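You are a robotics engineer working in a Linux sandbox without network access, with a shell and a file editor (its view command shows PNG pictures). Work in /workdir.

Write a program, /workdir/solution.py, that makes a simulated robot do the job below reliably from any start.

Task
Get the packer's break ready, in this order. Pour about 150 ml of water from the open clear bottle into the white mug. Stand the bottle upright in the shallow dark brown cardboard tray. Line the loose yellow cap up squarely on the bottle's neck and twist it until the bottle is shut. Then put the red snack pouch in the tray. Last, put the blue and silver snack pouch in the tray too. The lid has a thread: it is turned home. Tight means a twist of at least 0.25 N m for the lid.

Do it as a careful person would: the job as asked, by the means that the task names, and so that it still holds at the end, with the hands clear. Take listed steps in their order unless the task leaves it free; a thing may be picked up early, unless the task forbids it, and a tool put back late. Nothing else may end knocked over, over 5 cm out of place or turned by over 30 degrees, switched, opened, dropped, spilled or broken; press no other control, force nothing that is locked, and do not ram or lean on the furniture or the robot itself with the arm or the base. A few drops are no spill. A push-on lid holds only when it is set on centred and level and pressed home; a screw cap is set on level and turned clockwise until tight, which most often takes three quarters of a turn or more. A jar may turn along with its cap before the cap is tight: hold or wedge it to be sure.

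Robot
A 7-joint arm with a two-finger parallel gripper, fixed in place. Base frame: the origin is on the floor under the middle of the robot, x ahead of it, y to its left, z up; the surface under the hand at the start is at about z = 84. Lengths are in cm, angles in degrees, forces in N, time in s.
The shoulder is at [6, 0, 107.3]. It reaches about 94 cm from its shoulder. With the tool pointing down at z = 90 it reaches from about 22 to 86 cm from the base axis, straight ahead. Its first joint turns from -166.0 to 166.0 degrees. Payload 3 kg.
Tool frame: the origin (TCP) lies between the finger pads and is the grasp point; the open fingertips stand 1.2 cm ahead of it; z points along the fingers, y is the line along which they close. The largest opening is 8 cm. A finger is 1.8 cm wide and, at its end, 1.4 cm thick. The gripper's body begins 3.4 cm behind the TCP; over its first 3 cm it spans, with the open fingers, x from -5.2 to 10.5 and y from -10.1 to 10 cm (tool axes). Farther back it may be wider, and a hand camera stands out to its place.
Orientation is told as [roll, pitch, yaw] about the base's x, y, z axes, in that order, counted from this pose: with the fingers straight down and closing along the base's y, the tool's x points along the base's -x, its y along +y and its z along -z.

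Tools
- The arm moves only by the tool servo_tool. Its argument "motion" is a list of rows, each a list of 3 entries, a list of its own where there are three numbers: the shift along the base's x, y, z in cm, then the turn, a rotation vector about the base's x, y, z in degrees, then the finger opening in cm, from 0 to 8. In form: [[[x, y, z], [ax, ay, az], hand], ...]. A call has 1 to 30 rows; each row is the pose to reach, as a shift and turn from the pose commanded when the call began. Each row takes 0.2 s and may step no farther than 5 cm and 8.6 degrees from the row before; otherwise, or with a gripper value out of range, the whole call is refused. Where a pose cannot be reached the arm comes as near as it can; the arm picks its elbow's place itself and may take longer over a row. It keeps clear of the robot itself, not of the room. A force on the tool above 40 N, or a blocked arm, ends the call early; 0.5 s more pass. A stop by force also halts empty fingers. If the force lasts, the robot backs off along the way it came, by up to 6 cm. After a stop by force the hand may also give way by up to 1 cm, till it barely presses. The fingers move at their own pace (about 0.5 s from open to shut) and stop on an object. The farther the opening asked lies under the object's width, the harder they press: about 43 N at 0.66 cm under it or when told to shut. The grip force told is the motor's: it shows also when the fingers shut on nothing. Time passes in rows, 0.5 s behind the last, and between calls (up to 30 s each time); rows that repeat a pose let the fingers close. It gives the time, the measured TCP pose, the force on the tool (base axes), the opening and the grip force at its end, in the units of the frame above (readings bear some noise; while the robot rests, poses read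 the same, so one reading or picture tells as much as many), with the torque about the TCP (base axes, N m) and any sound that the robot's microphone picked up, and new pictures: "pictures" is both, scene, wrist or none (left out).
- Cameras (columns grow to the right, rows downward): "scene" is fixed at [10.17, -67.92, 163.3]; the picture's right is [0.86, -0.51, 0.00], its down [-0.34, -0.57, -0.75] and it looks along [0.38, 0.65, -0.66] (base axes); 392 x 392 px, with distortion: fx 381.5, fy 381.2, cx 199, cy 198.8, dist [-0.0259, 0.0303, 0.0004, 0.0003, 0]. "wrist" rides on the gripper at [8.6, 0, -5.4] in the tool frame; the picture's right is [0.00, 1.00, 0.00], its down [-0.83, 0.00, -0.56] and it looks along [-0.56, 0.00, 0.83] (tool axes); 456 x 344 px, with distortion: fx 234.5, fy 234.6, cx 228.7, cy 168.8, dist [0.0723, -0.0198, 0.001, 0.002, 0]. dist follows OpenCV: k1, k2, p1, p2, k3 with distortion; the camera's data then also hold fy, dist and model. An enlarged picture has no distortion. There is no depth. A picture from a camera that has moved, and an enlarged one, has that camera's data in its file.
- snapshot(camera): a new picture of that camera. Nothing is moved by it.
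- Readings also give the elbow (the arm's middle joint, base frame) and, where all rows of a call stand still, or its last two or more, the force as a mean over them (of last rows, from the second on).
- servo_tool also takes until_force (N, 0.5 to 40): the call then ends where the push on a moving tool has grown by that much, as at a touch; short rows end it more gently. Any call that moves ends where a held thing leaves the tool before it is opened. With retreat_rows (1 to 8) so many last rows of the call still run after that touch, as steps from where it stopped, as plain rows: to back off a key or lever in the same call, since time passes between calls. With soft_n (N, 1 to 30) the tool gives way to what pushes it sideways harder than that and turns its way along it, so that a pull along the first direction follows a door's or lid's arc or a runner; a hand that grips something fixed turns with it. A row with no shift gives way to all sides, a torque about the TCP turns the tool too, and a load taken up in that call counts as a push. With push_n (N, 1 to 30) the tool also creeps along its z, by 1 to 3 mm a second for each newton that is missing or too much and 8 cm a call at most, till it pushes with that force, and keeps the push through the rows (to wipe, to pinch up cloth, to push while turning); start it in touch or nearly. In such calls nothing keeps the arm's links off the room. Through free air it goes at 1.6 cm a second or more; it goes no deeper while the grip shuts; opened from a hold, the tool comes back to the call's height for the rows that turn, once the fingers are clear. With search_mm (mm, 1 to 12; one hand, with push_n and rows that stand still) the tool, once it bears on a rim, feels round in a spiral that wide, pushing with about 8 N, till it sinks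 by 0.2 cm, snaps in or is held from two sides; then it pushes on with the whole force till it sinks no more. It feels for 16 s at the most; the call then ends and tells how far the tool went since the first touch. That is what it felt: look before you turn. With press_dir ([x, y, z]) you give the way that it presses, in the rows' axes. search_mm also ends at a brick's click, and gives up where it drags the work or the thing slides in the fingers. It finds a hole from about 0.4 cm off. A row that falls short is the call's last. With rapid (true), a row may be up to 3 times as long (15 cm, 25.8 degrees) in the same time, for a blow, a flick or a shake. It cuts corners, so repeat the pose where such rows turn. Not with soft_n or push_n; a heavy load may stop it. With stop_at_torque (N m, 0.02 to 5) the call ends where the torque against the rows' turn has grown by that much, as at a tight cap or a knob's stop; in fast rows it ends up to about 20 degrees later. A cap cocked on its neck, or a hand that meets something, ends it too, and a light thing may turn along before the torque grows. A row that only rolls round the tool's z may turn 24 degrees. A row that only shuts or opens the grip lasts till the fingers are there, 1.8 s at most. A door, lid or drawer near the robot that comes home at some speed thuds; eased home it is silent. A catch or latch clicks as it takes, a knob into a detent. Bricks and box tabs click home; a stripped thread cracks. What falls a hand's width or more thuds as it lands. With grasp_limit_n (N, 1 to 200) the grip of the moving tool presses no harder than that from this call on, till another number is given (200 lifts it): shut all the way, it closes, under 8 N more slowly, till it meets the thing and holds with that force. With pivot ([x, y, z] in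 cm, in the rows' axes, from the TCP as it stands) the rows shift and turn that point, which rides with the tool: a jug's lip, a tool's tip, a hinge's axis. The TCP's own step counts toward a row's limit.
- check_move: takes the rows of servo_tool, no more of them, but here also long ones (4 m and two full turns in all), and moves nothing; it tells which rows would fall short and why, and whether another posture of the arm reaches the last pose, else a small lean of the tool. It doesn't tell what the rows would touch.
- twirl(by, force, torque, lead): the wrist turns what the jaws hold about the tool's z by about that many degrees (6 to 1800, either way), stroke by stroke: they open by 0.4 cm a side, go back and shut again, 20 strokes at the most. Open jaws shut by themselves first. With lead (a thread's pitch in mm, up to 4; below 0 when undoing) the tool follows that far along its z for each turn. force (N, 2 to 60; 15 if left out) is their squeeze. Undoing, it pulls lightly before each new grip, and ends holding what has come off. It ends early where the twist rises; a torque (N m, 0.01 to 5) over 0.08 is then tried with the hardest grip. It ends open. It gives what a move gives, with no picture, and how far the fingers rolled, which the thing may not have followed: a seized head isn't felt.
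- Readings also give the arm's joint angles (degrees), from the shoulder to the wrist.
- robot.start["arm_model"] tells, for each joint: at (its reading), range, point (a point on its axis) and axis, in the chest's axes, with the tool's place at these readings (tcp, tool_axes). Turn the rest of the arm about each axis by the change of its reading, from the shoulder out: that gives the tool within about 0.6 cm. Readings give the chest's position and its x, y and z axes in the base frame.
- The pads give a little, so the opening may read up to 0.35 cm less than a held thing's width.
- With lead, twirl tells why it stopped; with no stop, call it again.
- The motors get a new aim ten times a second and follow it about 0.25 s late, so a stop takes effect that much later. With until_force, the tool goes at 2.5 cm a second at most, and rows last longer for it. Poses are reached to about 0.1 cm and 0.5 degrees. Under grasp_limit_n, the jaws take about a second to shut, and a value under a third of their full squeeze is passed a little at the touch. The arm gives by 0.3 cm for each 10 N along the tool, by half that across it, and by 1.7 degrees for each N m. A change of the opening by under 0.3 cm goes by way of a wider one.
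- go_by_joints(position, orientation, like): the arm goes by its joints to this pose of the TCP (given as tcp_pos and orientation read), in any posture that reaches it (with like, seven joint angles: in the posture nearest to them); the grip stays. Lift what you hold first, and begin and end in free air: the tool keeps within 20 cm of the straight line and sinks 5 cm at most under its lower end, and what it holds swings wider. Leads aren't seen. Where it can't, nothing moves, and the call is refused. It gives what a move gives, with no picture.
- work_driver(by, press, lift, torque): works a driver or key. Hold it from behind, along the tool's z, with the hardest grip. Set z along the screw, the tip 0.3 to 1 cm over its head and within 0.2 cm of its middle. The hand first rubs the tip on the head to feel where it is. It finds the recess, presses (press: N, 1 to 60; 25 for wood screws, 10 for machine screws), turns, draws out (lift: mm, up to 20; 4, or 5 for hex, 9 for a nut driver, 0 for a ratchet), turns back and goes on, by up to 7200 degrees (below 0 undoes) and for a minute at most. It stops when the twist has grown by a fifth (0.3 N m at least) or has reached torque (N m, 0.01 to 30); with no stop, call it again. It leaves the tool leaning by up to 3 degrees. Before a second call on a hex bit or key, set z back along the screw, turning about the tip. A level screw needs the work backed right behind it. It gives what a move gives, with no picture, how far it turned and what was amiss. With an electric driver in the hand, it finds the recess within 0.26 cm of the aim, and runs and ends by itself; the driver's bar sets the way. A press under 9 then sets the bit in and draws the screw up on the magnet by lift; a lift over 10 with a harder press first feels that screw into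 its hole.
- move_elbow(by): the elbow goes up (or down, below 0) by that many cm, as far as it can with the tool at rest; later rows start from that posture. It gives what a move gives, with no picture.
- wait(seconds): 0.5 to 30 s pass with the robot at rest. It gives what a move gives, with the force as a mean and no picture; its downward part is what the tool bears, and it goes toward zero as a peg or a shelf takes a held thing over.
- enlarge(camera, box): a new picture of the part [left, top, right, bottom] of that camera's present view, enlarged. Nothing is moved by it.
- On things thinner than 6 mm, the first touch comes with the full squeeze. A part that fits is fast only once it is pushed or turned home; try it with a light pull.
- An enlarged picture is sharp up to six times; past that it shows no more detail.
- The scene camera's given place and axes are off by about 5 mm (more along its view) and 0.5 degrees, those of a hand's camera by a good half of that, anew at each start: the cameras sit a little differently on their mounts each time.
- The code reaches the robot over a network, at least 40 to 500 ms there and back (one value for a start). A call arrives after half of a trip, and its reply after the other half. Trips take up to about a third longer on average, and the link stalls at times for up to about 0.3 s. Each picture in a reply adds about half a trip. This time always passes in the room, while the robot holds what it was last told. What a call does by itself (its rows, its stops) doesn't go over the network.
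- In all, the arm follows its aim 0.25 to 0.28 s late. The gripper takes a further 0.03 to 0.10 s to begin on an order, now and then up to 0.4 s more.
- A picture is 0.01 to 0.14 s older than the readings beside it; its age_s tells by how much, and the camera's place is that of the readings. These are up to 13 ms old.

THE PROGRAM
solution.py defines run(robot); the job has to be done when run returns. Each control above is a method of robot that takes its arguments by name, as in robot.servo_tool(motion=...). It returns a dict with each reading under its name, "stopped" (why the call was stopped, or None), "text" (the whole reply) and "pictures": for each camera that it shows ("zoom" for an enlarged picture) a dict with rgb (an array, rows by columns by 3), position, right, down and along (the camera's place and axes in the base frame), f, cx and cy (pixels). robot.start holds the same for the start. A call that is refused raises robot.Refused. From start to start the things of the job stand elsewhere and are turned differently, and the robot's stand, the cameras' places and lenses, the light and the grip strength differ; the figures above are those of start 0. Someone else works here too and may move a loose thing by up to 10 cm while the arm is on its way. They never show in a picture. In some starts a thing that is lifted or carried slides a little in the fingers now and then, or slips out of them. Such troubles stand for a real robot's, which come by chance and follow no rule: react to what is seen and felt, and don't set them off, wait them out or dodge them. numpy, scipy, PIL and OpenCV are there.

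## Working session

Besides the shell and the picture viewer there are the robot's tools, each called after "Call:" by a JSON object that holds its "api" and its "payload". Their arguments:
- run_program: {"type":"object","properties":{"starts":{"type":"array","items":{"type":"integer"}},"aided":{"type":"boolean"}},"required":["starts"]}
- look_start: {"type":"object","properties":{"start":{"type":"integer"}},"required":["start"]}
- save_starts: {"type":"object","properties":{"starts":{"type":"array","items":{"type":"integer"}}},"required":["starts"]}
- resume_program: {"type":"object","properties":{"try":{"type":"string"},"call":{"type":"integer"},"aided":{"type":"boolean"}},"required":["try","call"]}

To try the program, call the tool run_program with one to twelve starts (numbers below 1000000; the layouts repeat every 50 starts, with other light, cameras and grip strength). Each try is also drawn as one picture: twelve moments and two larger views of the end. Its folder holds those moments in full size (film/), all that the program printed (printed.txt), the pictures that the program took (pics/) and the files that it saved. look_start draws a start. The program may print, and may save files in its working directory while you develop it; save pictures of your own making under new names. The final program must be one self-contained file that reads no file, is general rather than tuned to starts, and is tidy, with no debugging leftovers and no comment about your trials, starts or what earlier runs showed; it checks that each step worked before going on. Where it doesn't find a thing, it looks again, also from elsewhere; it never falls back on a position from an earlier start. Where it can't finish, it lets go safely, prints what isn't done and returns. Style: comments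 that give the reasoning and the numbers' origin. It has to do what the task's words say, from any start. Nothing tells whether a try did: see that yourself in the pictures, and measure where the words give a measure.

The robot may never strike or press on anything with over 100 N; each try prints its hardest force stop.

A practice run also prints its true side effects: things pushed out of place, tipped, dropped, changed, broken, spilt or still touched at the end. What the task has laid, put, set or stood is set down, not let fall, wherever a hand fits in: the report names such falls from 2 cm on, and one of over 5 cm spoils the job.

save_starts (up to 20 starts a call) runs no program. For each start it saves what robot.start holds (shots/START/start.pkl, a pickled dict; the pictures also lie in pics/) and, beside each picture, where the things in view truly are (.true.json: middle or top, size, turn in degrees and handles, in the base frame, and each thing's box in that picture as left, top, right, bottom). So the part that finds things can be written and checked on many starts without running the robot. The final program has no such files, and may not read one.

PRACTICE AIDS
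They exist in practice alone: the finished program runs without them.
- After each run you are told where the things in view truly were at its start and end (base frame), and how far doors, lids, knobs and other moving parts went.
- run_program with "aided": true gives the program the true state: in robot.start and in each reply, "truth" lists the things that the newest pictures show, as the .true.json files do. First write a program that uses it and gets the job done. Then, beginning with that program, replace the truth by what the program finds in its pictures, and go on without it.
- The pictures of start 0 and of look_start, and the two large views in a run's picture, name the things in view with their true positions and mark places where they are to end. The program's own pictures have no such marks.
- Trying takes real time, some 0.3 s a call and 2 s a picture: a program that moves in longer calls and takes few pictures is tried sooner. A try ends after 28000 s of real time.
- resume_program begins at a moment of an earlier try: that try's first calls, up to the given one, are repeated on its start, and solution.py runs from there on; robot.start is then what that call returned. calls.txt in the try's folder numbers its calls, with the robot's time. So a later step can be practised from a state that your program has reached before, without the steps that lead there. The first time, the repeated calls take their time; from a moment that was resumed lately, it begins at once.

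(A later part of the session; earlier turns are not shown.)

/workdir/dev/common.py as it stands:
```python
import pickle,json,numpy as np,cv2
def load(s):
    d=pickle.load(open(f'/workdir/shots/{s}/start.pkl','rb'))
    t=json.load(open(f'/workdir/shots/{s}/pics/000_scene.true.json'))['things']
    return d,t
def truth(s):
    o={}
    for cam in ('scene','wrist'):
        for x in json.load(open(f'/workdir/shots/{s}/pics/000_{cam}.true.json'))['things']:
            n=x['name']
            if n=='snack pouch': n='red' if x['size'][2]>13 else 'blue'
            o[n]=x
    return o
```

View /workdir/dev/grid_wrist0.png

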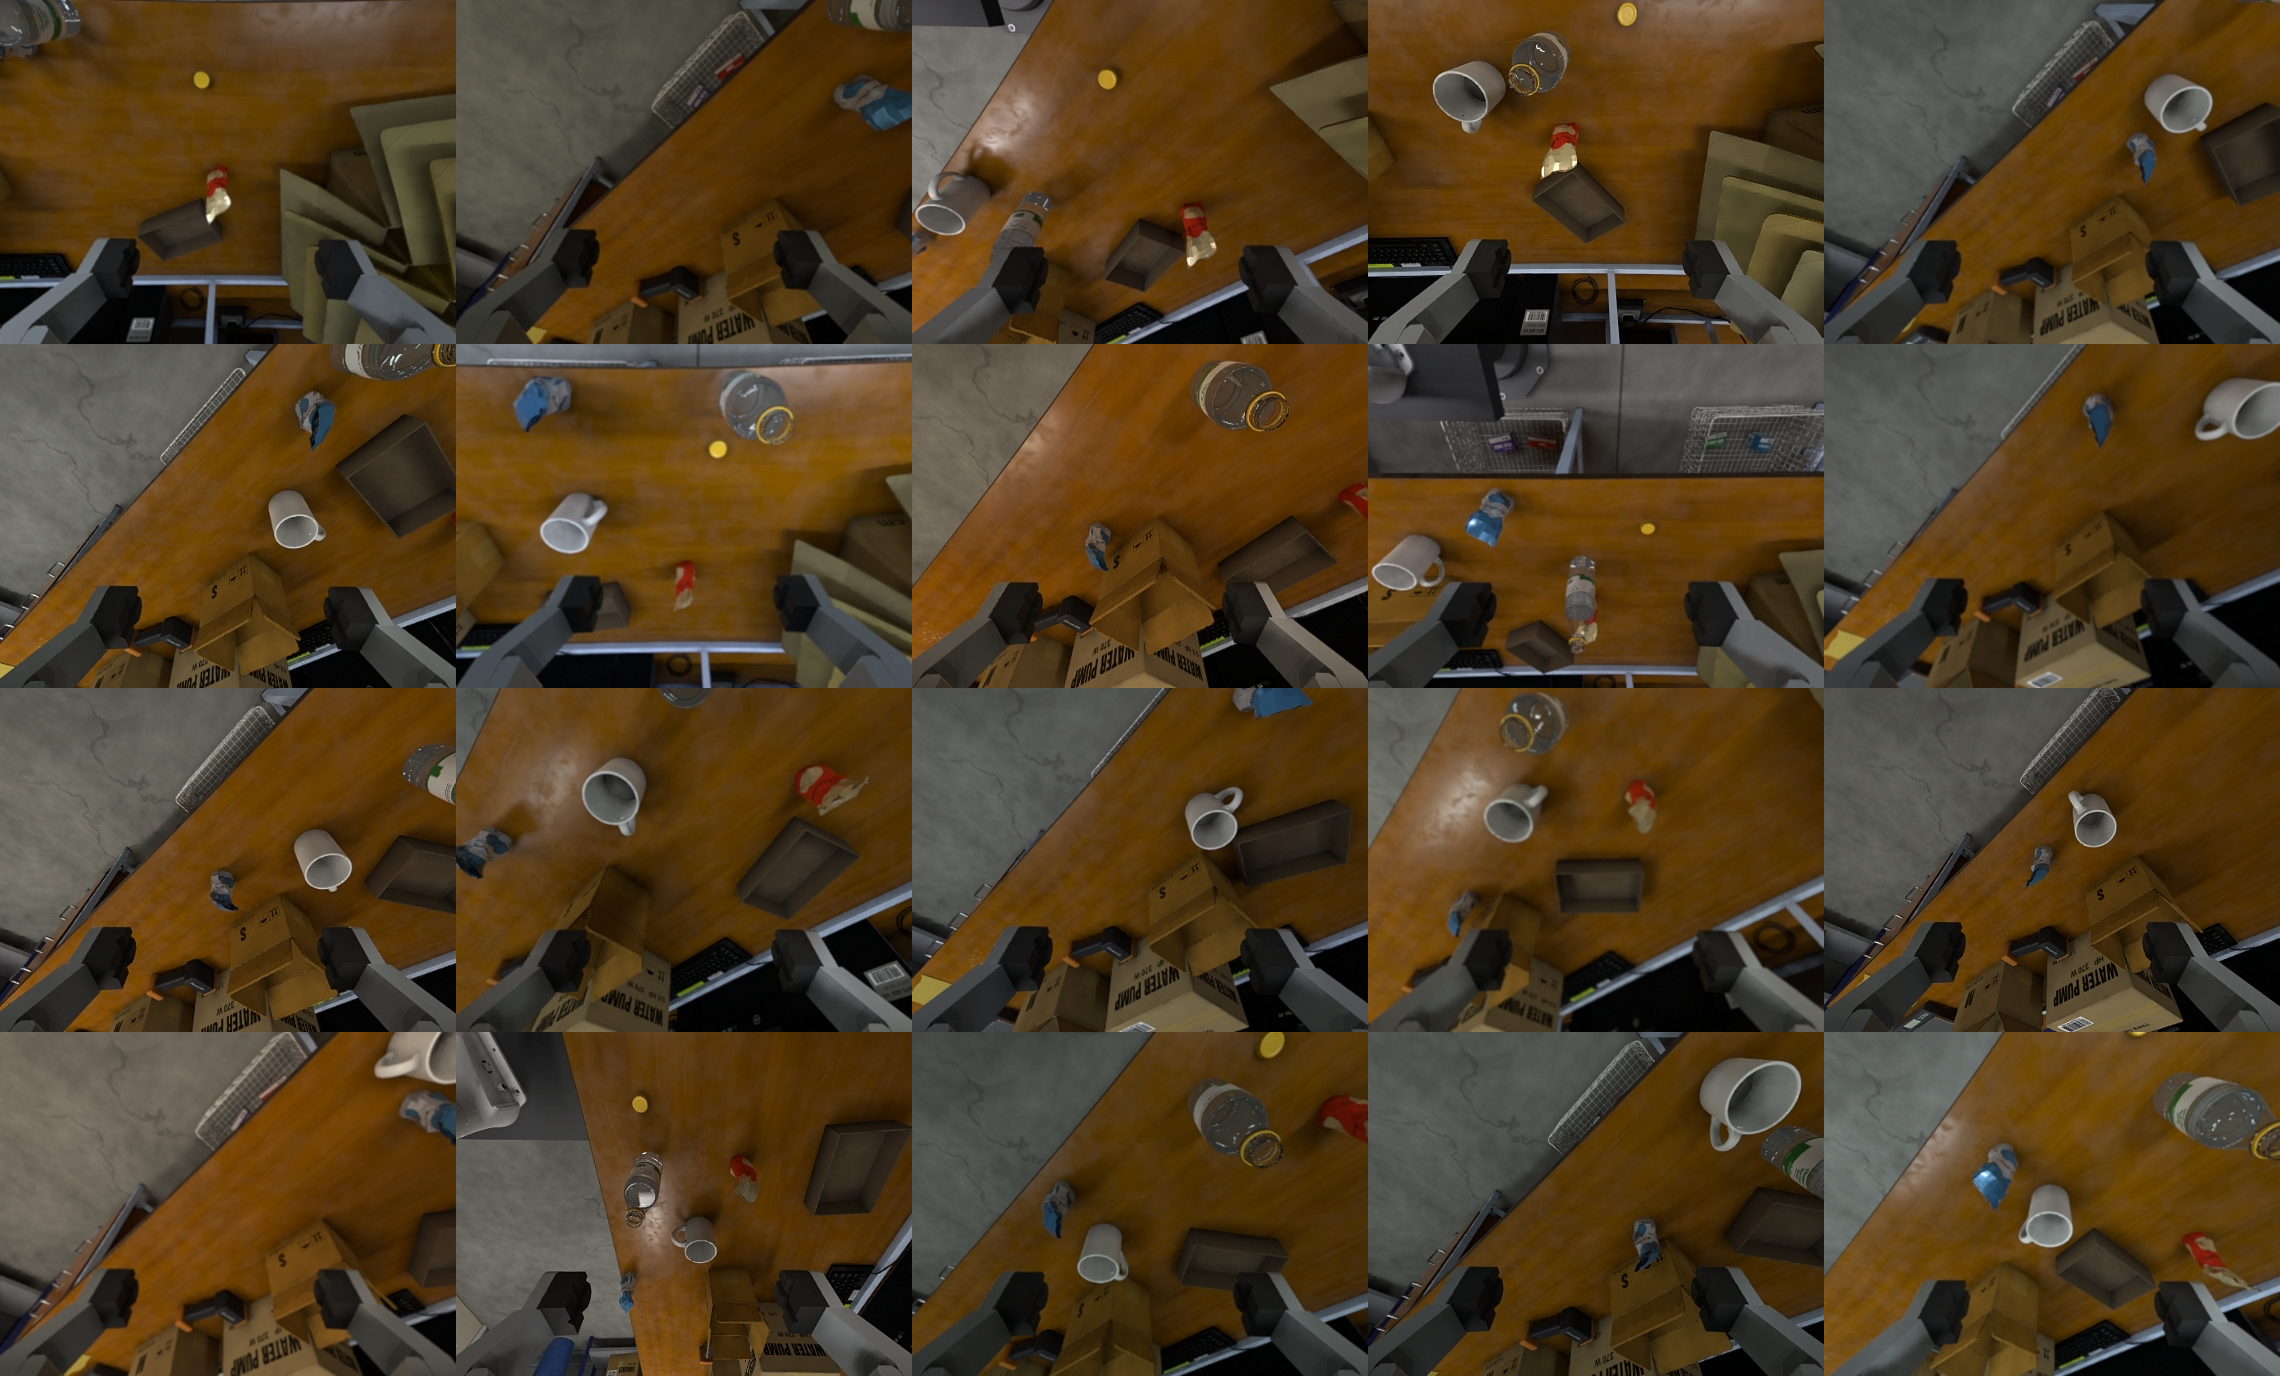

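```bash
cd /workdir; cat > dev/base.py <<'E'
import numpy as np, cv2, pickle, time
from scipy.spatial.transform import Rotation as Rot
R0 = np.diag([-1., 1., -1.])
def rot_of(o): return Rot.from_euler('xyz', o, degrees=True).as_matrix() @ R0
def ori_of(R): return Rot.from_matrix(R @ R0).as_euler('xyz', degrees=True)
def rv(v): return Rot.from_rotvec(np.radians(v)).as_matrix()
def tool(az, tilt, roll=0):
    # tool z leaning from straight down by tilt toward azimuth az; roll 0: camera behind/below, 180: camera ahead/on top
    return rv([0,0,az]) @ rv([0,-tilt,0]) @ rv([0,0,roll]) @ R0
class A:
    def __init__(s, robot):
        s.r = robot; s.last = robot.start
        s.p = np.array(robot.start['tcp_pos']); s.R = rot_of(robot.start['orientation']); s.g = 8.0
    def rows(s, p, R, step=4.5, astep=8, g=None):
        g = s.g if g is None else g
        d = np.array(p) - s.p; w = np.degrees(Rot.from_matrix(R @ s.R.T).as_rotvec())
        n = max(1, int(np.ceil(max(np.linalg.norm(d) / step, np.linalg.norm(w) / astep))))
        return [(s.p + d * (i + 1) / n, rv(w * (i + 1) / n) @ s.R, g) for i in range(n)]
    def send(s, poses, **kw):
        for i in range(0, len(poses), 20):
            ch = poses[i:i + 20]
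            m = [[(p - s.p).tolist(), np.degrees(Rot.from_matrix(R @ s.R.T).as_rotvec()).tolist(), float(g)] for p, R, g in ch]
            s.last = s.r.servo_tool(motion=m, **kw)
            s.p, s.R, s.g = ch[-1]
            if s.last['stopped']:
                print('STOP', s.last['stopped']); s.sync(); break
        return s.last
    def sync(s):
        s.p = np.array(s.last['tcp_pos']); s.R = rot_of(s.last['orientation'])
    def move(s, p, R=None, step=4.5, astep=8, g=None, **kw):
        r = s.send(s.rows(p, s.R if R is None else R, step, astep, g), **kw)
        e = np.array(r['tcp_pos']) - p
        if np.linalg.norm(e) > .3: print('off', e, r['text'][:300])
        return r
    def go(s, p, R, like=None):
        kw = {} if like is None else dict(like=list(map(float, like)))
        s.last = s.r.go_by_joints(position=list(map(float, p)), orientation=ori_of(R).tolist(), **kw); s.sync(); return s.last
def truth(rep, T):
    for x in rep.get('truth', []):
        n = x['name']
        if n == 'snack pouch': n = 'red' if max(x['size']) > 13 else 'blue'
        T[n] = x
    return T
def proj(c, P):
    d = np.array(P, float) - c['position']; z = d @ c['along']
    return np.array([c['cx'] + c['f'] * (d @ c['right']) / z, c['cy'] + c['f'] * (d @ c['down']) / z])
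E
cat dev/base.py > solution.py; cat >> solution.py <<'E'
def run(robot):
    a = A(robot); print(type(robot.start['truth']), robot.start['truth']); print([m for m in dir(robot) if not m.startswith('_')])
    T = truth(robot.start, {})
    for n in ['water bottle','red','blue','mug','lid','card tray']:
        c = proj(robot.start['pictures']['scene'], T[n]['centre'])
        r = robot.enlarge(camera='scene', box=[int(c[0]-42), int(c[1]-42), int(c[0]+42), int(c[1]+42)])
    print(r['text']); print({k:(v if k!='rgb' else v.shape) for k,v in r['pictures']['zoom'].items()}); print(r.keys())
    for t in (0.5,0.5,0.5,2,2,2,10,10,10,30,30,30):
        r = robot.wait(seconds=t); print(t, r['clock'], r['contact_force'], r['torque'])
    print(r['text'])
    r = robot.check_move(motion=[[[30,0,0],[0,0,0],8],[[50,0,-20],[0,0,0],8]]); print(r)
    r = robot.check_move(motion=[[[10,0,0],[0,0,0],8]]); print(r)
    r = a.move([47,10,100], pictures='wrist'); print(r['text'])
    c = proj(r['pictures']['wrist'], T['lid']['centre'])
    r = robot.enlarge(camera='wrist', box=[int(c[0]-42), int(c[1]-42), int(c[0]+42), int(c[1]+42)])
    print({k:(v if k!='rgb' else v.shape) for k,v in r['pictures']['zoom'].items()})
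    r = robot.enlarge(camera='wrist', box=[0,0,456,344])
    print({k:(v if k!='rgb' else v.shape) for k,v in r['pictures']['zoom'].items()})
    for p,R in [([47,10,100],R0),([47,10,120],R0),([70,0,120],tool(0,30)),([70,0,120],tool(0,80)),([70,0,120],tool(0,80,90)),([70,0,120],tool(0,80,170))]:
        r = a.move(p,R); r = robot.wait(seconds=20); print(r['tcp_pos'], r['orientation'], r['joint angles'], r['contact_force'], r['torque'])
E
```

```text
(no output)
```

Call:
{"api": "run_program", "payload": {"starts": [0], "aided": true}}

```text
start 0: the program ran to its end; ended at 281 s after 35 calls; force stops 0; side effects: none; picture: runs/004_start0/film.png
truly, at the start (base frame, cm): water bottle middle [37.3, -13.1, 94.6], turned -179.0 degrees; mug middle [42.1, -35.1, 88.7], turned -106.0 degrees; card tray inside top [88.3, 2.0, 84.4], turned -63.0 degrees; snack pouch middle [70.0, 12.5, 91.1], turned 124.0 degrees; card tray middle [88.3, 2.0, 86.7], turned -63.0 degrees; snack pouch middle [40.6, -21.5, 89.5], turned -155.0 degrees; lid middle [47.0, 10.0, 84.6], turned -90.0 degrees
truly, at the end (base frame, cm): water bottle middle [37.3, -13.1, 94.6], turned -179.0 degrees; mug middle [42.1, -35.1, 88.7], turned -106.0 degrees; card tray inside top [88.3, 2.0, 84.4], turned -63.0 degrees; snack pouch middle [70.0, 12.5, 91.1], turned 124.0 degrees; card tray middle [88.3, 2.0, 86.7], turned -63.0 degrees; snack pouch middle [40.6, -21.5, 89.5], turned -155.0 degrees; lid middle [47.0, 10.0, 84.6], turned -90.0 degrees; ochre carton right flap middle [86.2, 39.3, 110.3], turned to 217.2 degrees (shut 0.0, open 150.0); wide carton right flap middle [87.6, 37.6, 104.0], turned to 226.2 degrees (shut 0.0, open 150.0); small carton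 left flap middle [69.5, -39.3, 99.0], turned to 108.0 degrees (shut 0.0, open 110.0)
truly, parts that move: ochre carton right flap turns from 0 (shut) to 150 (open) degrees: 217.2 at the start, 217.2 to 217.2 on the way, 217.2 at the end; wide carton right flap turns from 0 (shut) to 150 (open) degrees: 226.2 at the start, 226.2 to 226.2 on the way, 226.2 at the end; small carton left flap turns from 0 (shut) to 110 (open) degrees: 108 at the start, 108 to 108 on the way, 108 at the end
105.3]}, {'name': 'mug', 'centre': [42.1, -35.1, 88.7], 'size': [11.6, 7.8, 9.5], 'yaw': -106.0, 'tilt': 0, 'foot_top_z': [84.0, 93.5], 'handles': [[40.6, -40.3, 89.5]]}, {'name': 'card tray inside', 'top': [88.3, 2.0, 84.4], 'size': [18.2, 11.2], 'yaw': -63.0}, {'name': 'snack pouch', 'centre': [70.0, 12.5, 91.1], 'size': [6.3, 5.1, 14.1], 'yaw': 124.0, 'tilt': 0, 'foot_top_z': [84.0, 98.1]}, {'name': 'card tray', 'centre': [88.3, 2.0, 86.7], 'size': [20.0, 13.0, 5.5], 'yaw': -63.0, 'tilt': 0, 'foot_top_z': [84.0, 89.5]}, {'name': 'snack pouch', 'centre': [40.6, -21.5, 89.5], 'size': [6.4, 4.9, 11.0], 'yaw': -155.0, 'tilt': 0, 'foot_top_z': [84.0, 95.0]}, {'name': 'lid', 'centre': [47.0, 10.0, 84.6], 'size': [3.2, 3.2, 1.3], 'yaw': -90.0, 'tilt': 0, 'foot_top_z': [84.0, 85.3]}], 'pictures': {}}
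clock: 140.5
tcp_pos: [47.17, 10.01, 99.99]
orientation: [0.0, 0.1, 0.0]
contact_force: [0.2, 0.8, 0.3]
torque: [-0.02, 0.02, -0.01]
gripper_width: 8.0
grasp_force: 0.1
joint angles: [13.5, -15.7, 0.1, 147.2, 0.1, 48.6, 13.6]
elbow: [5.57, -0.13, 139.87]
joints allow a turn about the tool's z of: [110.0, -260.0]
chest position: [0.0, -0.01, 107.3]
chest axes: [[1.0, 0.0, 0.0], [0.0, 1.0, 0.0], [0.0, 0.0, 1.0]]
{'position': array([ 38.54,   9.97, 105.34]), 'right': array([ 8.e-04,  1.e+00, -2.e-04]), 'down': array([ 8.280e-01, -6.000e-04,  5.607e-01]), 'along': array([ 5.607e-01, -6.000e-04, -8.280e-01]), 'f': 979.0, 'cx': 226.8, 'cy': 379.3, 'age_s': 0.03, 'rgb': (347, 456, 3)}
{'position': array([ 38.54,   9.98, 105.34]), 'right': array([ 8.e-04,  1.e+00, -3.e-04]), 'down': array([ 8.279e-01, -5.000e-04,  5.609e-01]), 'along': array([ 5.609e-01, -7.000e-04, -8.279e-01]), 'f': 244.0, 'cx': 229.7, 'cy': 170.6, 'age_s': 0.041, 'rgb': (347, 456, 3)}
[47.15, 10.03, 99.96] [0.0, 0.0, 0.0] [13.5, -15.8, 0.1, 147.3, 0.0, 48.5, 13.7] [0.7, -0.4, 0.2] [-0.01, -0.03, 0.03]
[46.97, 9.91, 120.19] [0.0, 0.0, 0.0] [13.0, -25.0, 0.5, 125.0, 0.2, 80.0, 13.4] [0.2, 1.5, -0.3] [0.02, 0.03, 0.0]
[69.99, 0.01, 119.95] [0.0, -30.0, 0.0] [7.5, -2.0, -7.4, 112.4, -0.5, 39.5, 0.3] [-0.5, 0.5, -0.3] [-0.01, -0.02, 0.02]
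[69.96, 0.05, 119.97] [1.2, -80.0, -1.1] [86.8, -40.6, -79.7, 121.8, -145.8, 25.8, 110.0] [0.2, 0.6, 0.1] [0.0, -0.01, 0.02]
[69.98, -0.05, 120.02] [-80.2, -0.1, 89.8] [82.2, -24.1, -79.1, 118.8, -154.4, 18.4, 42.9] [0.3, 0.3, 0.0] [0.0, 0.0, -0.01]
[69.97, -0.0, 119.91] [-44.2, 76.0, 135.0] [82.3, -23.7, -79.3, 118.6, -154.8, 17.9, -36.7] [0.8, 0.5, 0.4] [0.0, 0.01, 0.01]
```

```bash
cd /workdir; ls runs/004_start0 runs/004_start0/pics runs/004_start0/film; cut -c1-700 runs/004_start0/printed.txt | sed -n 2,50p; python3 -c "
import cv2,glob,numpy as np
fs=sorted(glob.glob('runs/004_start0/pics/*zoom*.png'))
ims=[cv2.imread(f) for f in fs]
print([i.shape for i in ims])
cv2.imwrite('dev/t.png',np.vstack([np.hstack(ims[:3]),np.hstack(ims[3:6])]))
"
```

```text
runs/004_start0:
calls.txt
film
film.png
pics
printed.txt
solution.py

runs/004_start0/film:
00_0s.png
01_6s.png
02_24s.png
03_35s.png
04_46s.png
05_107s.png
06_138s.png
07_185s.png
08_208s.png
09_233s.png
10_281s.png
11_281s.png

runs/004_start0/pics:
000_scene.json
000_scene.png
000_wrist.json
000_wrist.png
001_zoom.json
001_zoom.png
002_zoom.json
002_zoom.png
003_zoom.json
003_zoom.png
004_zoom.json
004_zoom.png
005_zoom.json
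005_zoom.png
006_zoom.json
006_zoom.png
029_wrist.json
029_wrist.png
030_zoom.json
030_zoom.png
031_zoom.json
031_zoom.png
['Refused', 'start']
4.64 times; it has an f, cx and cy of its own
{'position': array([ 10.17, -67.92, 163.3 ]), 'right': array([ 0.8618, -0.5073,  0.    ]), 'down': array([-0.3354, -0.5697, -0.7503]), 'along': array([ 0.3806,  0.6466, -0.6611]), 'f': 1771.1, 'cx': -250.8, 'cy': 320.9, 'age_s': 0.043, 'rgb': (392, 392, 3)}
dict_keys(['stopped', 'text', '4.64 times; it has an f, cx and cy of its own', 'truth', 'pictures'])
0.5 3.1 [-0.3, 0.2, -0.5] [-0.01, 0.02, -0.03]
0.5 4.3 [0.9, -0.4, 0.1] [0.01, -0.01, -0.01]
0.5 5.5 [0.4, 0.7, 0.3] [-0.03, 0.02, 0.03]
2 8.2 [0.0, -0.1, 0.3] [0.02, 0.05, -0.03]
2 10.9 [-1.1, 0.1, 0.3] [-0.02, 0.0, 0.0]
2 13.7 [-0.1, 0.5, -0.9] [-0.02, 0.01, 0.03]
10 24.4 [-0.2, -0.1, -0.5] [0.04, -0.01, 0.02]
10 35.1 [0.8, -0.3, -0.6] [0.04, 0.03, -0.02]
10 45.8 [-0.4, -0.5, 0.0] [0.0, 0.03, -0.01]
30 76.5 [-1.0, -0.8, 1.0] [-0.02, 0.0, 0.0]
30 107.2 [-0.1, 0.5, 0.3] [0.03, 0.02, -0.02]
30 137.9 [0.3, -0.1, -0.4] [-0.01, -0.02, 0.04]
clock: 137.9
tcp_pos: [44.32, 15.27, 127.16]
orientation: [0.0, 0.0, 0.0]
contact_force: [0.3, -0.1, -0.4]
mean force: [-0.03, 0.0, -0.01]
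torque: [-0.01, -0.02, 0.04]
gripper_width: 8.0
grasp_force: 0.1
joint angles: [16.9, -25.1, 3.7, 114.8, 1.6, 90.3, 20.2]
elbow: [0.08, -1.37, 139.62]
chest position: [0.0, -0.01, 107.3]
chest axes: [[1.0, 0.0, 0.0], [0.0, 1.0, 0.0], [0.0, 0.0, 1.0]]
{'stopped': None, 'text': 'would fall short: row 1, 2 (row 1: the arm is stretched; short by 1.7 cm and 0.0 degrees; no clear posture reaches the last pose from here)', 'would fall short': 'row 1, 2 (row 1: the arm is stretched; short by 1.7 cm and 0.0 degrees; no clear posture reaches the last pose from here)', 'truth': [{'name': 'water bottle', 'centre': [37.3, -13.1, 94.6], 'size': [6.4, 6.4, 21.3], 'yaw': -179.0, 'tilt': 0, 'foot_top_z': [84.0, 105.3]}, {'name': 'mug', 'centre': [42.1, -35.1, 88.7], 'size': [11.6, 7.8, 9.5], 'yaw': -106.0, 'tilt': 0, 'foot_top_z': [84.0, 93.5], 'handles': [[40.6, -40.3, 89.5]]}, {'name': 'card tray inside', 'top': [88.3, 2.0, 84.4], 'size': [18.2, 11.2],
{'stopped': None, 'text': 'every row is in reach', 'every row is in reach': '', 'truth': [{'name': 'water bottle', 'centre': [37.3, -13.1, 94.6], 'size': [6.4, 6.4, 21.3], 'yaw': -179.0, 'tilt': 0, 'foot_top_z': [84.0, 105.3]}, {'name': 'mug', 'centre': [42.1, -35.1, 88.7], 'size': [11.6, 7.8, 9.5], 'yaw': -106.0, 'tilt': 0, 'foot_top_z': [84.0, 93.5], 'handles': [[40.6, -40.3, 89.5]]}, {'name': 'card tray inside', 'top': [88.3, 2.0, 84.4], 'size': [18.2, 11.2], 'yaw': -63.0}, {'name': 'snack pouch', 'centre': [70.0, 12.5, 91.1], 'size': [6.3, 5.1, 14.1], 'yaw': 124.0, 'tilt': 0, 'foot_top_z': [84.0, 98.1]}, {'name': 'card tray', 'centre': [88.3, 2.0, 86.7], 'size': [20.0, 13.0, 5.5], 'yaw':
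clock: 140.5
tcp_pos: [47.17, 10.01, 99.99]
orientation: [0.0, 0.1, 0.0]
contact_force: [0.2, 0.8, 0.3]
torque: [-0.02, 0.02, -0.01]
gripper_width: 8.0
grasp_force: 0.1
joint angles: [13.5, -15.7, 0.1, 147.2, 0.1, 48.6, 13.6]
elbow: [5.57, -0.13, 139.87]
joints allow a turn about the tool's z of: [110.0, -260.0]
chest position: [0.0, -0.01, 107.3]
chest axes: [[1.0, 0.0, 0.0], [0.0, 1.0, 0.0], [0.0, 0.0, 1.0]]
{'position': array([ 38.54,   9.97, 105.34]), 'right': array([ 8.e-04,  1.e+00, -2.e-04]), 'down': array([ 8.280e-01, -6.000e-04,  5.607e-01]), 'along': array([ 5.607e-01, -6.000e-04, -8.280e-01]), 'f': 979.0, 'cx': 226.8, 'cy': 379.3, 'age_s': 0.03, 'rgb': (347, 456, 3)}
{'position': array([ 38.54,   9.98, 105.34]), 'right': array([ 8.e-04,  1.e+00, -3.e-04]), 'down': array([ 8.279e-01, -5.000e-04,  5.609e-01]), 'along': array([ 5.609e-01, -7.000e-04, -8.279e-01]), 'f': 244.0, 'cx': 229.7, 'cy': 170.6, 'age_s': 0.041, 'rgb': (347, 456, 3)}
[47.15, 10.03, 99.96] [0.0, 0.0, 0.0] [13.5, -15.8, 0.1, 147.3, 0.0, 48.5, 13.7] [0.7, -0.4, 0.2] [-0.01, -0.03, 0.03]
[46.97, 9.91, 120.19] [0.0, 0.0, 0.0] [13.0, -25.0, 0.5, 125.0, 0.2, 80.0, 13.4] [0.2, 1.5, -0.3] [0.02, 0.03, 0.0]
[69.99, 0.01, 119.95] [0.0, -30.0, 0.0] [7.5, -2.0, -7.4, 112.4, -0.5, 39.5, 0.3] [-0.5, 0.5, -0.3] [-0.01, -0.02, 0.02]
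[69.96, 0.05, 119.97] [1.2, -80.0, -1.1] [86.8, -40.6, -79.7, 121.8, -145.8, 25.8, 110.0] [0.2, 0.6, 0.1] [0.0, -0.01, 0.02]
[69.98, -0.05, 120.02] [-80.2, -0.1, 89.8] [82.2, -24.1, -79.1, 118.8, -154.4, 18.4, 42.9] [0.3, 0.3, 0.0] [0.0, 0.0, -0.01]
[(392, 392, 3), (392, 392, 3), (392, 392, 3), (392, 392, 3), (392, 392, 3), (392, 392, 3), (347, 456, 3), (347, 456, 3)]
```

View /workdir/dev/t.png

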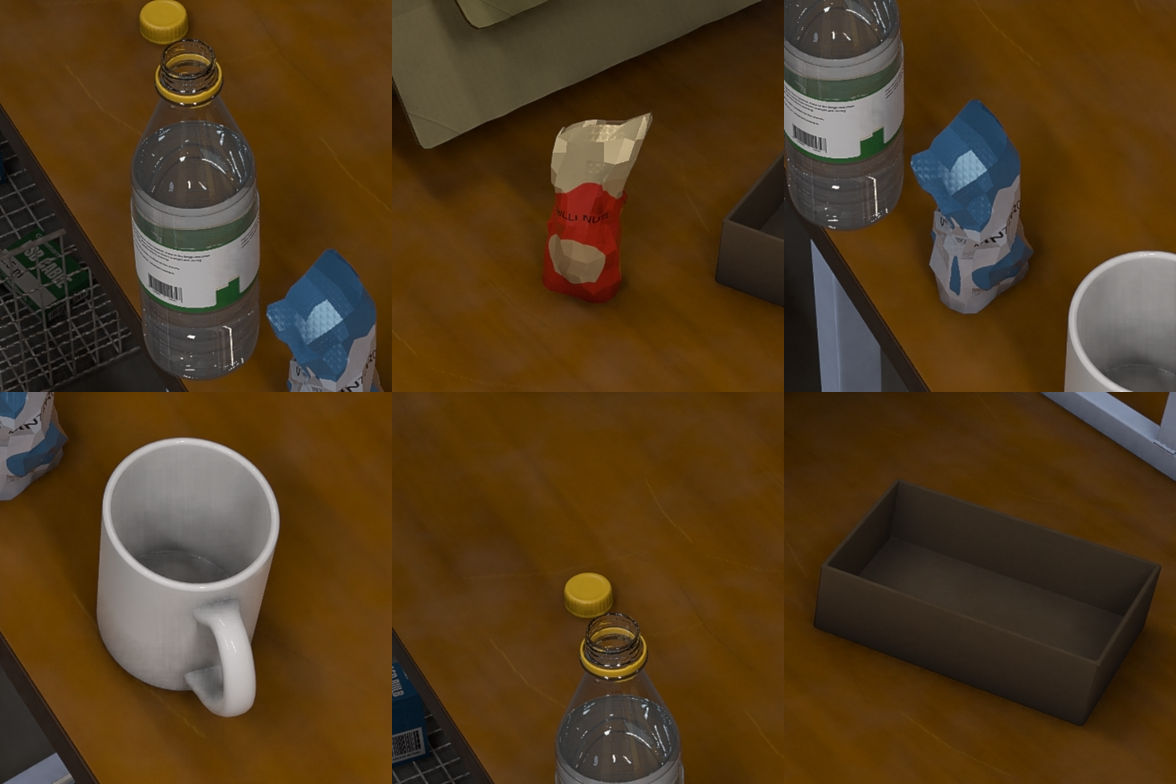

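```bash
cd /workdir; cat > dev/kin0.py <<'E'
UPPER, FORE, KNEE, WOFF, TOOL = 31.6, 38.4, 8.25, 8.8, 20.7
SH = np.array([6., 0., 107.3])
LIM = np.array([[-164.0, 164.0], [-99.0, 99.0], [-164.0, 164.0], [6.0, 174.0], [-164.0, 164.0], [-33.0, 179.0], [-209.0, 119.0]])
def rz(a):
    c, s = np.cos(a), np.sin(a); o, l = np.zeros_like(a), np.ones_like(a)
    return np.stack([c, -s, o, s, c, o, o, o, l], -1).reshape(a.shape + (3, 3))
def ry(a):
    c, s = np.cos(a), np.sin(a); o, l = np.zeros_like(a), np.ones_like(a)
    return np.stack([c, o, s, o, l, o, -s, o, c], -1).reshape(a.shape + (3, 3))
def fk(q):
    a = np.radians(np.asarray(q, float))
    R3 = rz(a[..., 0]) @ ry(a[..., 1]) @ rz(a[..., 2])
    E = SH + R3 @ [KNEE, 0, UPPER]
    R4 = R3 @ ry(a[..., 3])
    W = E + R4 @ [-KNEE, 0, FORE]
    R6 = R4 @ rz(a[..., 4]) @ ry(a[..., 5])
    P = W + R6 @ [-WOFF, 0, TOOL]
    return P, R6 @ rz(a[..., 6]), E, W
def ik(p, R, q7=np.arange(-205, 119, 4.)):
    q7 = np.radians(q7); R6 = R @ rz(-q7)
    W = p - R6 @ [-WOFF, 0, TOOL] - SH
    d2 = (W ** 2).sum(-1); l1, l2 = np.hypot(UPPER, KNEE), np.hypot(FORE, KNEE)
    out = []
    with np.errstate(invalid='ignore'):
        q4 = np.arccos((d2 - l1 * l1 - l2 * l2) / (2 * l1 * l2)) + np.arctan2(KNEE, UPPER) + np.arctan2(KNEE, FORE)
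        u = np.einsum('nji,j->ni', ry(q4), [KNEE, 0, UPPER]) + [-KNEE, 0, FORE]
        v = np.einsum('nji,nj->ni', R6, W)
        for s in (1, -1):
            q5 = np.arcsin(-v[:, 1] / u[:, 0]); q5 = q5 if s > 0 else np.pi - q5
            q6 = np.arctan2(u[:, 0] * np.cos(q5), u[:, 2]) - np.arctan2(v[:, 0], v[:, 2])
            R3 = R6 @ ry(-q6) @ rz(-q5) @ ry(-q4)
            for t in (1, -1):
                q2 = t * np.arccos(R3[:, 2, 2]); q1 = np.arctan2(t * R3[:, 1, 2], t * R3[:, 0, 2]); q3 = np.arctan2(t * R3[:, 2, 1], -t * R3[:, 2, 0])
                out.append(np.degrees(np.stack([q1, q2, q3, q4, q5, q6, q7], -1)))
        Q = np.concatenate(out); mid = LIM.mean(1); Q = (Q - mid + 180) % 360 - 180 + mid
        return Q[((Q > LIM[:, 0]) & (Q < LIM[:, 1])).all(1)]
E
cat dev/base.py dev/kin0.py > dev/k.py; cd dev; python3 -c "
from k import *
from common import *
np.set_printoptions(precision=2,suppress=True,linewidth=150)
for s in range(0,40,5):
    d,_=load(s); m=d['arm_model']; P,R,E,W=fk(m['at']); print(P-d['tcp_pos'],np.abs(R-rot_of(d['orientation'])).max(),E-d['elbow'],m['range']==LIM.tolist())
print(fk([86.8, -40.6, -79.7, 121.8, -145.8, 25.8, 110.0])[0],ori_of(fk([86.8, -40.6, -79.7, 121.8, -145.8, 25.8, 110.0])[1]))
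Q=ik(np.array([50,0,97.]),tool(0,90,180)); P,R,E,W=fk(Q); print(np.abs(P-[50,0,97]).max(), np.abs(R-tool(0,90,180)).max())
for q,e,w in zip(Q,E,W):
    if w[2]>95 and e[2]>105 and q[1]>0: print(q.round(),e.round(),w.round())
"
cd ..; cat dev/k.py > solution.py; cat >> solution.py <<'E'
def run(robot):
    a = A(robot)
    cam = robot.start['pictures']['scene']
    for t in (0.5,0.5,0.5,1,1,1,2,2,2,2,2,2,5,5,5,5,10,10,10,30,30,30):
        r = robot.wait(seconds=t); print(t, r['clock'], r['mean force'])
    p = np.array([42,-25,125.])
    v = p - cam['position']; v /= np.linalg.norm(v)
    h = np.cross(v,[0,0,1]); h/=np.linalg.norm(h); z = np.cross(v,h)
    for R in (np.stack([np.cross(v,z),v,z],1), np.stack([-v,np.cross(z,-v),z],1)):
        r = a.move(p,R); print(r['joint angles'], fk(r['joint angles'])[0]-r['tcp_pos'])
        r = robot.wait(seconds=30); print(r['mean force'])
        for back,hw in ((5,90),(14,170),(1,38)):
            c = proj(cam, p-back*z)
            robot.enlarge(camera='scene', box=[max(0,int(c[0]-hw)), max(0,int(c[1]-hw)), min(392,int(c[0]+hw)), min(392,int(c[1]+hw))])
E
```

```text
[-0.02  0.   -0.01] 0.0003400244755114078 [ 0.05  0.14 -0.22] True
[ 0.    0.01 -0.  ] 0.0003963974187747399 [-0.01  0.16  0.41] True
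[ 0.   -0.01 -0.02] 0.00014583432160022273 [ 0.08 -0.25  0.06] True
[-0.01 -0.04  0.02] 0.0002812820841977056 [ 0.21  0.17 -0.09] True
[ 0.02 -0.01  0.01] 0.00017597285219113506 [-0.02  0.05  0.08] True
[ 0.02 -0.02  0.01] 0.00032960767088168434 [-0.24  0.06 -0.17] True
[ 0.   -0.02  0.02] 0.00031527180895357047 [ 0.18 -0.05  0.  ] True
[ 0.01 -0.01 -0.02] 0.0003432185923905132 [ 0.43  0.16 -0.16] True
[ 69.97   0.02 119.99] [  1.26 -80.01  -1.19]
4.263256414560601e-14 1.2228868729669571e-15
[-118.   88.   70.  165.  155.   49.  -81.] [ -2. -32. 105.] [29. -9. 98.]
[-116.   84.   72.  165.  156.   50.  -77.] [ -1. -32. 108.] [29. -9. 99.]
[-115.   80.   74.  166.  156.   52.  -73.] [ -0. -32. 110.] [ 29.  -8. 100.]
[-114.   76.   75.  166.  156.   54.  -69.] [  0. -32. 113.] [ 29.  -8. 100.]
[-113.   72.   77.  167.  157.   55.  -65.] [  1. -31. 115.] [ 29.  -8. 101.]
[-113.   68.   79.  167.  157.   57.  -61.] [  2. -31. 118.] [ 29.  -8. 101.]
[-112.   64.   80.  167.  158.   59.  -57.] [  3. -30. 120.] [ 29.  -7. 102.]
[-111.   59.   82.  168.  159.   60.  -53.] [  4. -29. 122.] [ 29.  -7. 102.]
[-111.   55.   84.  168.  160.   62.  -49.] [  4. -28. 125.] [ 29.  -7. 103.]
[-110.   51.   86.  168.  161.   63.  -45.] [  5. -26. 127.] [ 29.  -6. 103.]
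[-110.   46.   88.  169.  163.   65.  -41.] [  6. -24. 129.] [ 29.  -6. 104.]
[-110.   42.   90.  169.  164.   66.  -37.] [  6. -23. 131.] [ 29.  -5. 104.]
[ 110.   44.  -89.  169. -163.   65.   39.] [  6.  24. 130.] [ 29.   6. 104.]
[ 110.   48.  -87.  169. -162.   64.   43.] [  5.  25. 128.] [ 29.   6. 103.]
[ 111.   53.  -85.  168. -161.   63.   47.] [  5.  27. 126.] [ 29.   6. 103.]
[ 111.   57.  -83.  168. -160.   61.   51.] [  4.  28. 124.] [ 29.   7. 103.]
[ 111.   62.  -81.  168. -159.   60.   55.] [  3.  29. 121.] [ 29.   7. 102.]
[ 112.   66.  -80.  167. -158.   58.   59.] [  2.  30. 119.] [ 29.   8. 102.]
[ 113.   70.  -78.  167. -157.   56.   63.] [  2.  31. 116.] [ 29.   8. 101.]
[ 114.   74.  -76.  166. -156.   55.   67.] [  1.  32. 114.] [ 29.   8. 100.]
[ 115.   78.  -74.  166. -156.   53.   71.] [  0.  32. 112.] [ 29.   8. 100.]
[ 116.   82.  -73.  166. -156.   51.   75.] [ -1.  32. 109.] [29.  9. 99.]
[ 117.   86.  -71.  165. -155.   49.   79.] [ -1.  32. 107.] [29.  9. 99.]
```

Call:
{"api": "run_program", "payload": {"starts": [0], "aided": true}}

```text
start 0: the program ran to its end; ended at 242 s after 32 calls; force stops 0; side effects: none; picture: runs/005_start0/film.png
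truly, at the start (base frame, cm): water bottle middle [37.3, -13.1, 94.6], turned -179.0 degrees; mug middle [42.1, -35.1, 88.7], turned -106.0 degrees; card tray inside top [88.3, 2.0, 84.4], turned -63.0 degrees; snack pouch middle [70.0, 12.5, 91.1], turned 124.0 degrees; card tray middle [88.3, 2.0, 86.7], turned -63.0 degrees; snack pouch middle [40.6, -21.5, 89.5], turned -155.0 degrees; lid middle [47.0, 10.0, 84.6], turned -90.0 degrees
truly, at the end (base frame, cm): water bottle middle [37.3, -13.1, 94.6], turned -179.0 degrees; mug middle [42.1, -35.1, 88.7], turned -106.0 degrees; snack pouch middle [70.0, 12.5, 91.1], turned 124.0 degrees; card tray middle [88.3, 2.0, 86.7], turned -63.0 degrees; snack pouch middle [40.6, -21.5, 89.5], turned -155.0 degrees; small carton front flap middle [62.7, -48.5, 99.5], turned to 104.0 degrees (shut 0.0, open 110.0); small carton left flap middle [69.5, -39.3, 99.0], turned to 108.0 degrees (shut 0.0, open 110.0)
truly, parts that move: small carton left flap turns from 0 (shut) to 110 (open) degrees: 108 at the start, 108 to 108 on the way, 108 at the end; small carton front flap turns from 0 (shut) to 110 (open) degrees: 104 at the start, 104 to 104 on the way, 104 at the end
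0.5 1.1 [-0.13, -0.13, -0.04]
0.5 2.3 [0.09, 0.07, -0.04]
0.5 3.5 [0.16, -0.13, -0.03]
1 5.2 [-0.1, 0.0, -0.11]
1 7.0 [-0.07, -0.1, 0.27]
1 8.7 [-0.09, 0.01, 0.03]
2 11.4 [-0.04, -0.1, 0.12]
2 14.1 [0.02, 0.0, -0.08]
2 16.8 [0.05, 0.02, 0.14]
2 19.5 [-0.03, -0.02, -0.06]
2 22.2 [-0.02, -0.11, 0.14]
2 25.0 [-0.1, 0.01, -0.03]
5 30.9 [0.02, 0.11, -0.01]
5 36.6 [-0.02, 0.02, -0.09]
5 42.3 [-0.08, 0.01, -0.11]
5 48.0 [0.0, 0.0, -0.04]
10 58.7 [0.0, -0.07, -0.01]
10 69.4 [0.15, -0.03, 0.03]
10 80.1 [-0.03, -0.02, -0.03]
30 110.9 [-0.03, 0.0, -0.04]
30 141.6 [0.03, -0.03, 0.03]
30 172.3 [0.02, -0.03, 0.02]
off [0.17 0.2  0.2 ] clock: 175.0
tcp_pos: [42.17, -24.8, 125.2]
orientation: [-35.5, 0.2, -36.6]
contact_force: [-0.5, 0.0, 0.0]
torque: [-0.03, 0.03, -0.01]
gripper_width: 8.0
grasp_force: 0.0
joint angles: [-6.7, -18.1, -10.0, 114.1, -36.2, 96.8, 20.6]
elbow: [3.94, -1.03, 139.96]
joints allow a turn about the tool's
[-6.7, -18.1, -10.0, 114.1, -36.2, 96.8, 20.6] [-0.06972159 -0.00772575 -0.00070714]
[-0.01, -0.01, 0.03]
[4.3, -19.2, -19.1, 114.4, -39.0, 98.2, -67.4] [ 0.03379119 -0.00034146 -0.02419913]
[0.01, 0.02, -0.03]
```

```bash
cd /workdir; cat > dev/mont.py <<'E'
import sys,cv2,glob,numpy as np
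def mont(ims,cols=3,w=None,out='/workdir/dev/t.png',labels=None):
    ims=[cv2.imread(i) if isinstance(i,str) else i for i in ims]
    if w: ims=[cv2.resize(i,(w,int(i.shape[0]*w/i.shape[1])),interpolation=cv2.INTER_AREA if w<i.shape[1] else cv2.INTER_CUBIC) for i in ims]
    H=max(i.shape[0] for i in ims);W=max(i.shape[1] for i in ims)
    g=np.zeros((H*((len(ims)+cols-1)//cols),W*cols,3),np.uint8)
    for k,i in enumerate(ims):
        y,x=k//cols*H,k%cols*W
        g[y:y+i.shape[0],x:x+i.shape[1]]=i if i.ndim==3 else i[...,None]
        if labels: cv2.putText(g,str(labels[k]),(x+3,y+14),0,.5,(0,255,0),1)
    cv2.imwrite(out,g)
if __name__=='__main__':
    mont(sys.argv[3:],int(sys.argv[1]),int(sys.argv[2]) or None,labels=[f.split('/')[-1][:-4] for f in sys.argv[3:]])
E
cd dev; python3 -c "
from k import *
from mont import *
import json
fs=sorted(glob.glob('../runs/005_start0/pics/*zoom.png'))
ims=[]
for f in fs:
    c={k:np.array(v) for k,v in json.load(open(f[:-3]+'json')).items()}
    p=np.array([42.1,-24.9,125.1]); v = p - c['position']; v /= np.linalg.norm(v)
    h = np.cross(v,[0,0,1]); h/=np.linalg.norm(h); z = np.cross(v,h)
    im=cv2.resize(cv2.imread(f),None,fx=1.5,fy=1.5)
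    for a in range(-14,15,2):
        for b in range(-30,3,2):
            u=(proj(c,p+a*h+b*z)+.5)*1.5; cv2.circle(im,tuple(u.astype(int)),2 if a%10==0 and b%10==0 else 1,(0,0,255) if a%10==0 or b%10==0 else (0,255,0),-1)
    ims.append(im)
mont(ims,3)
"
```

```text
(no output)
```

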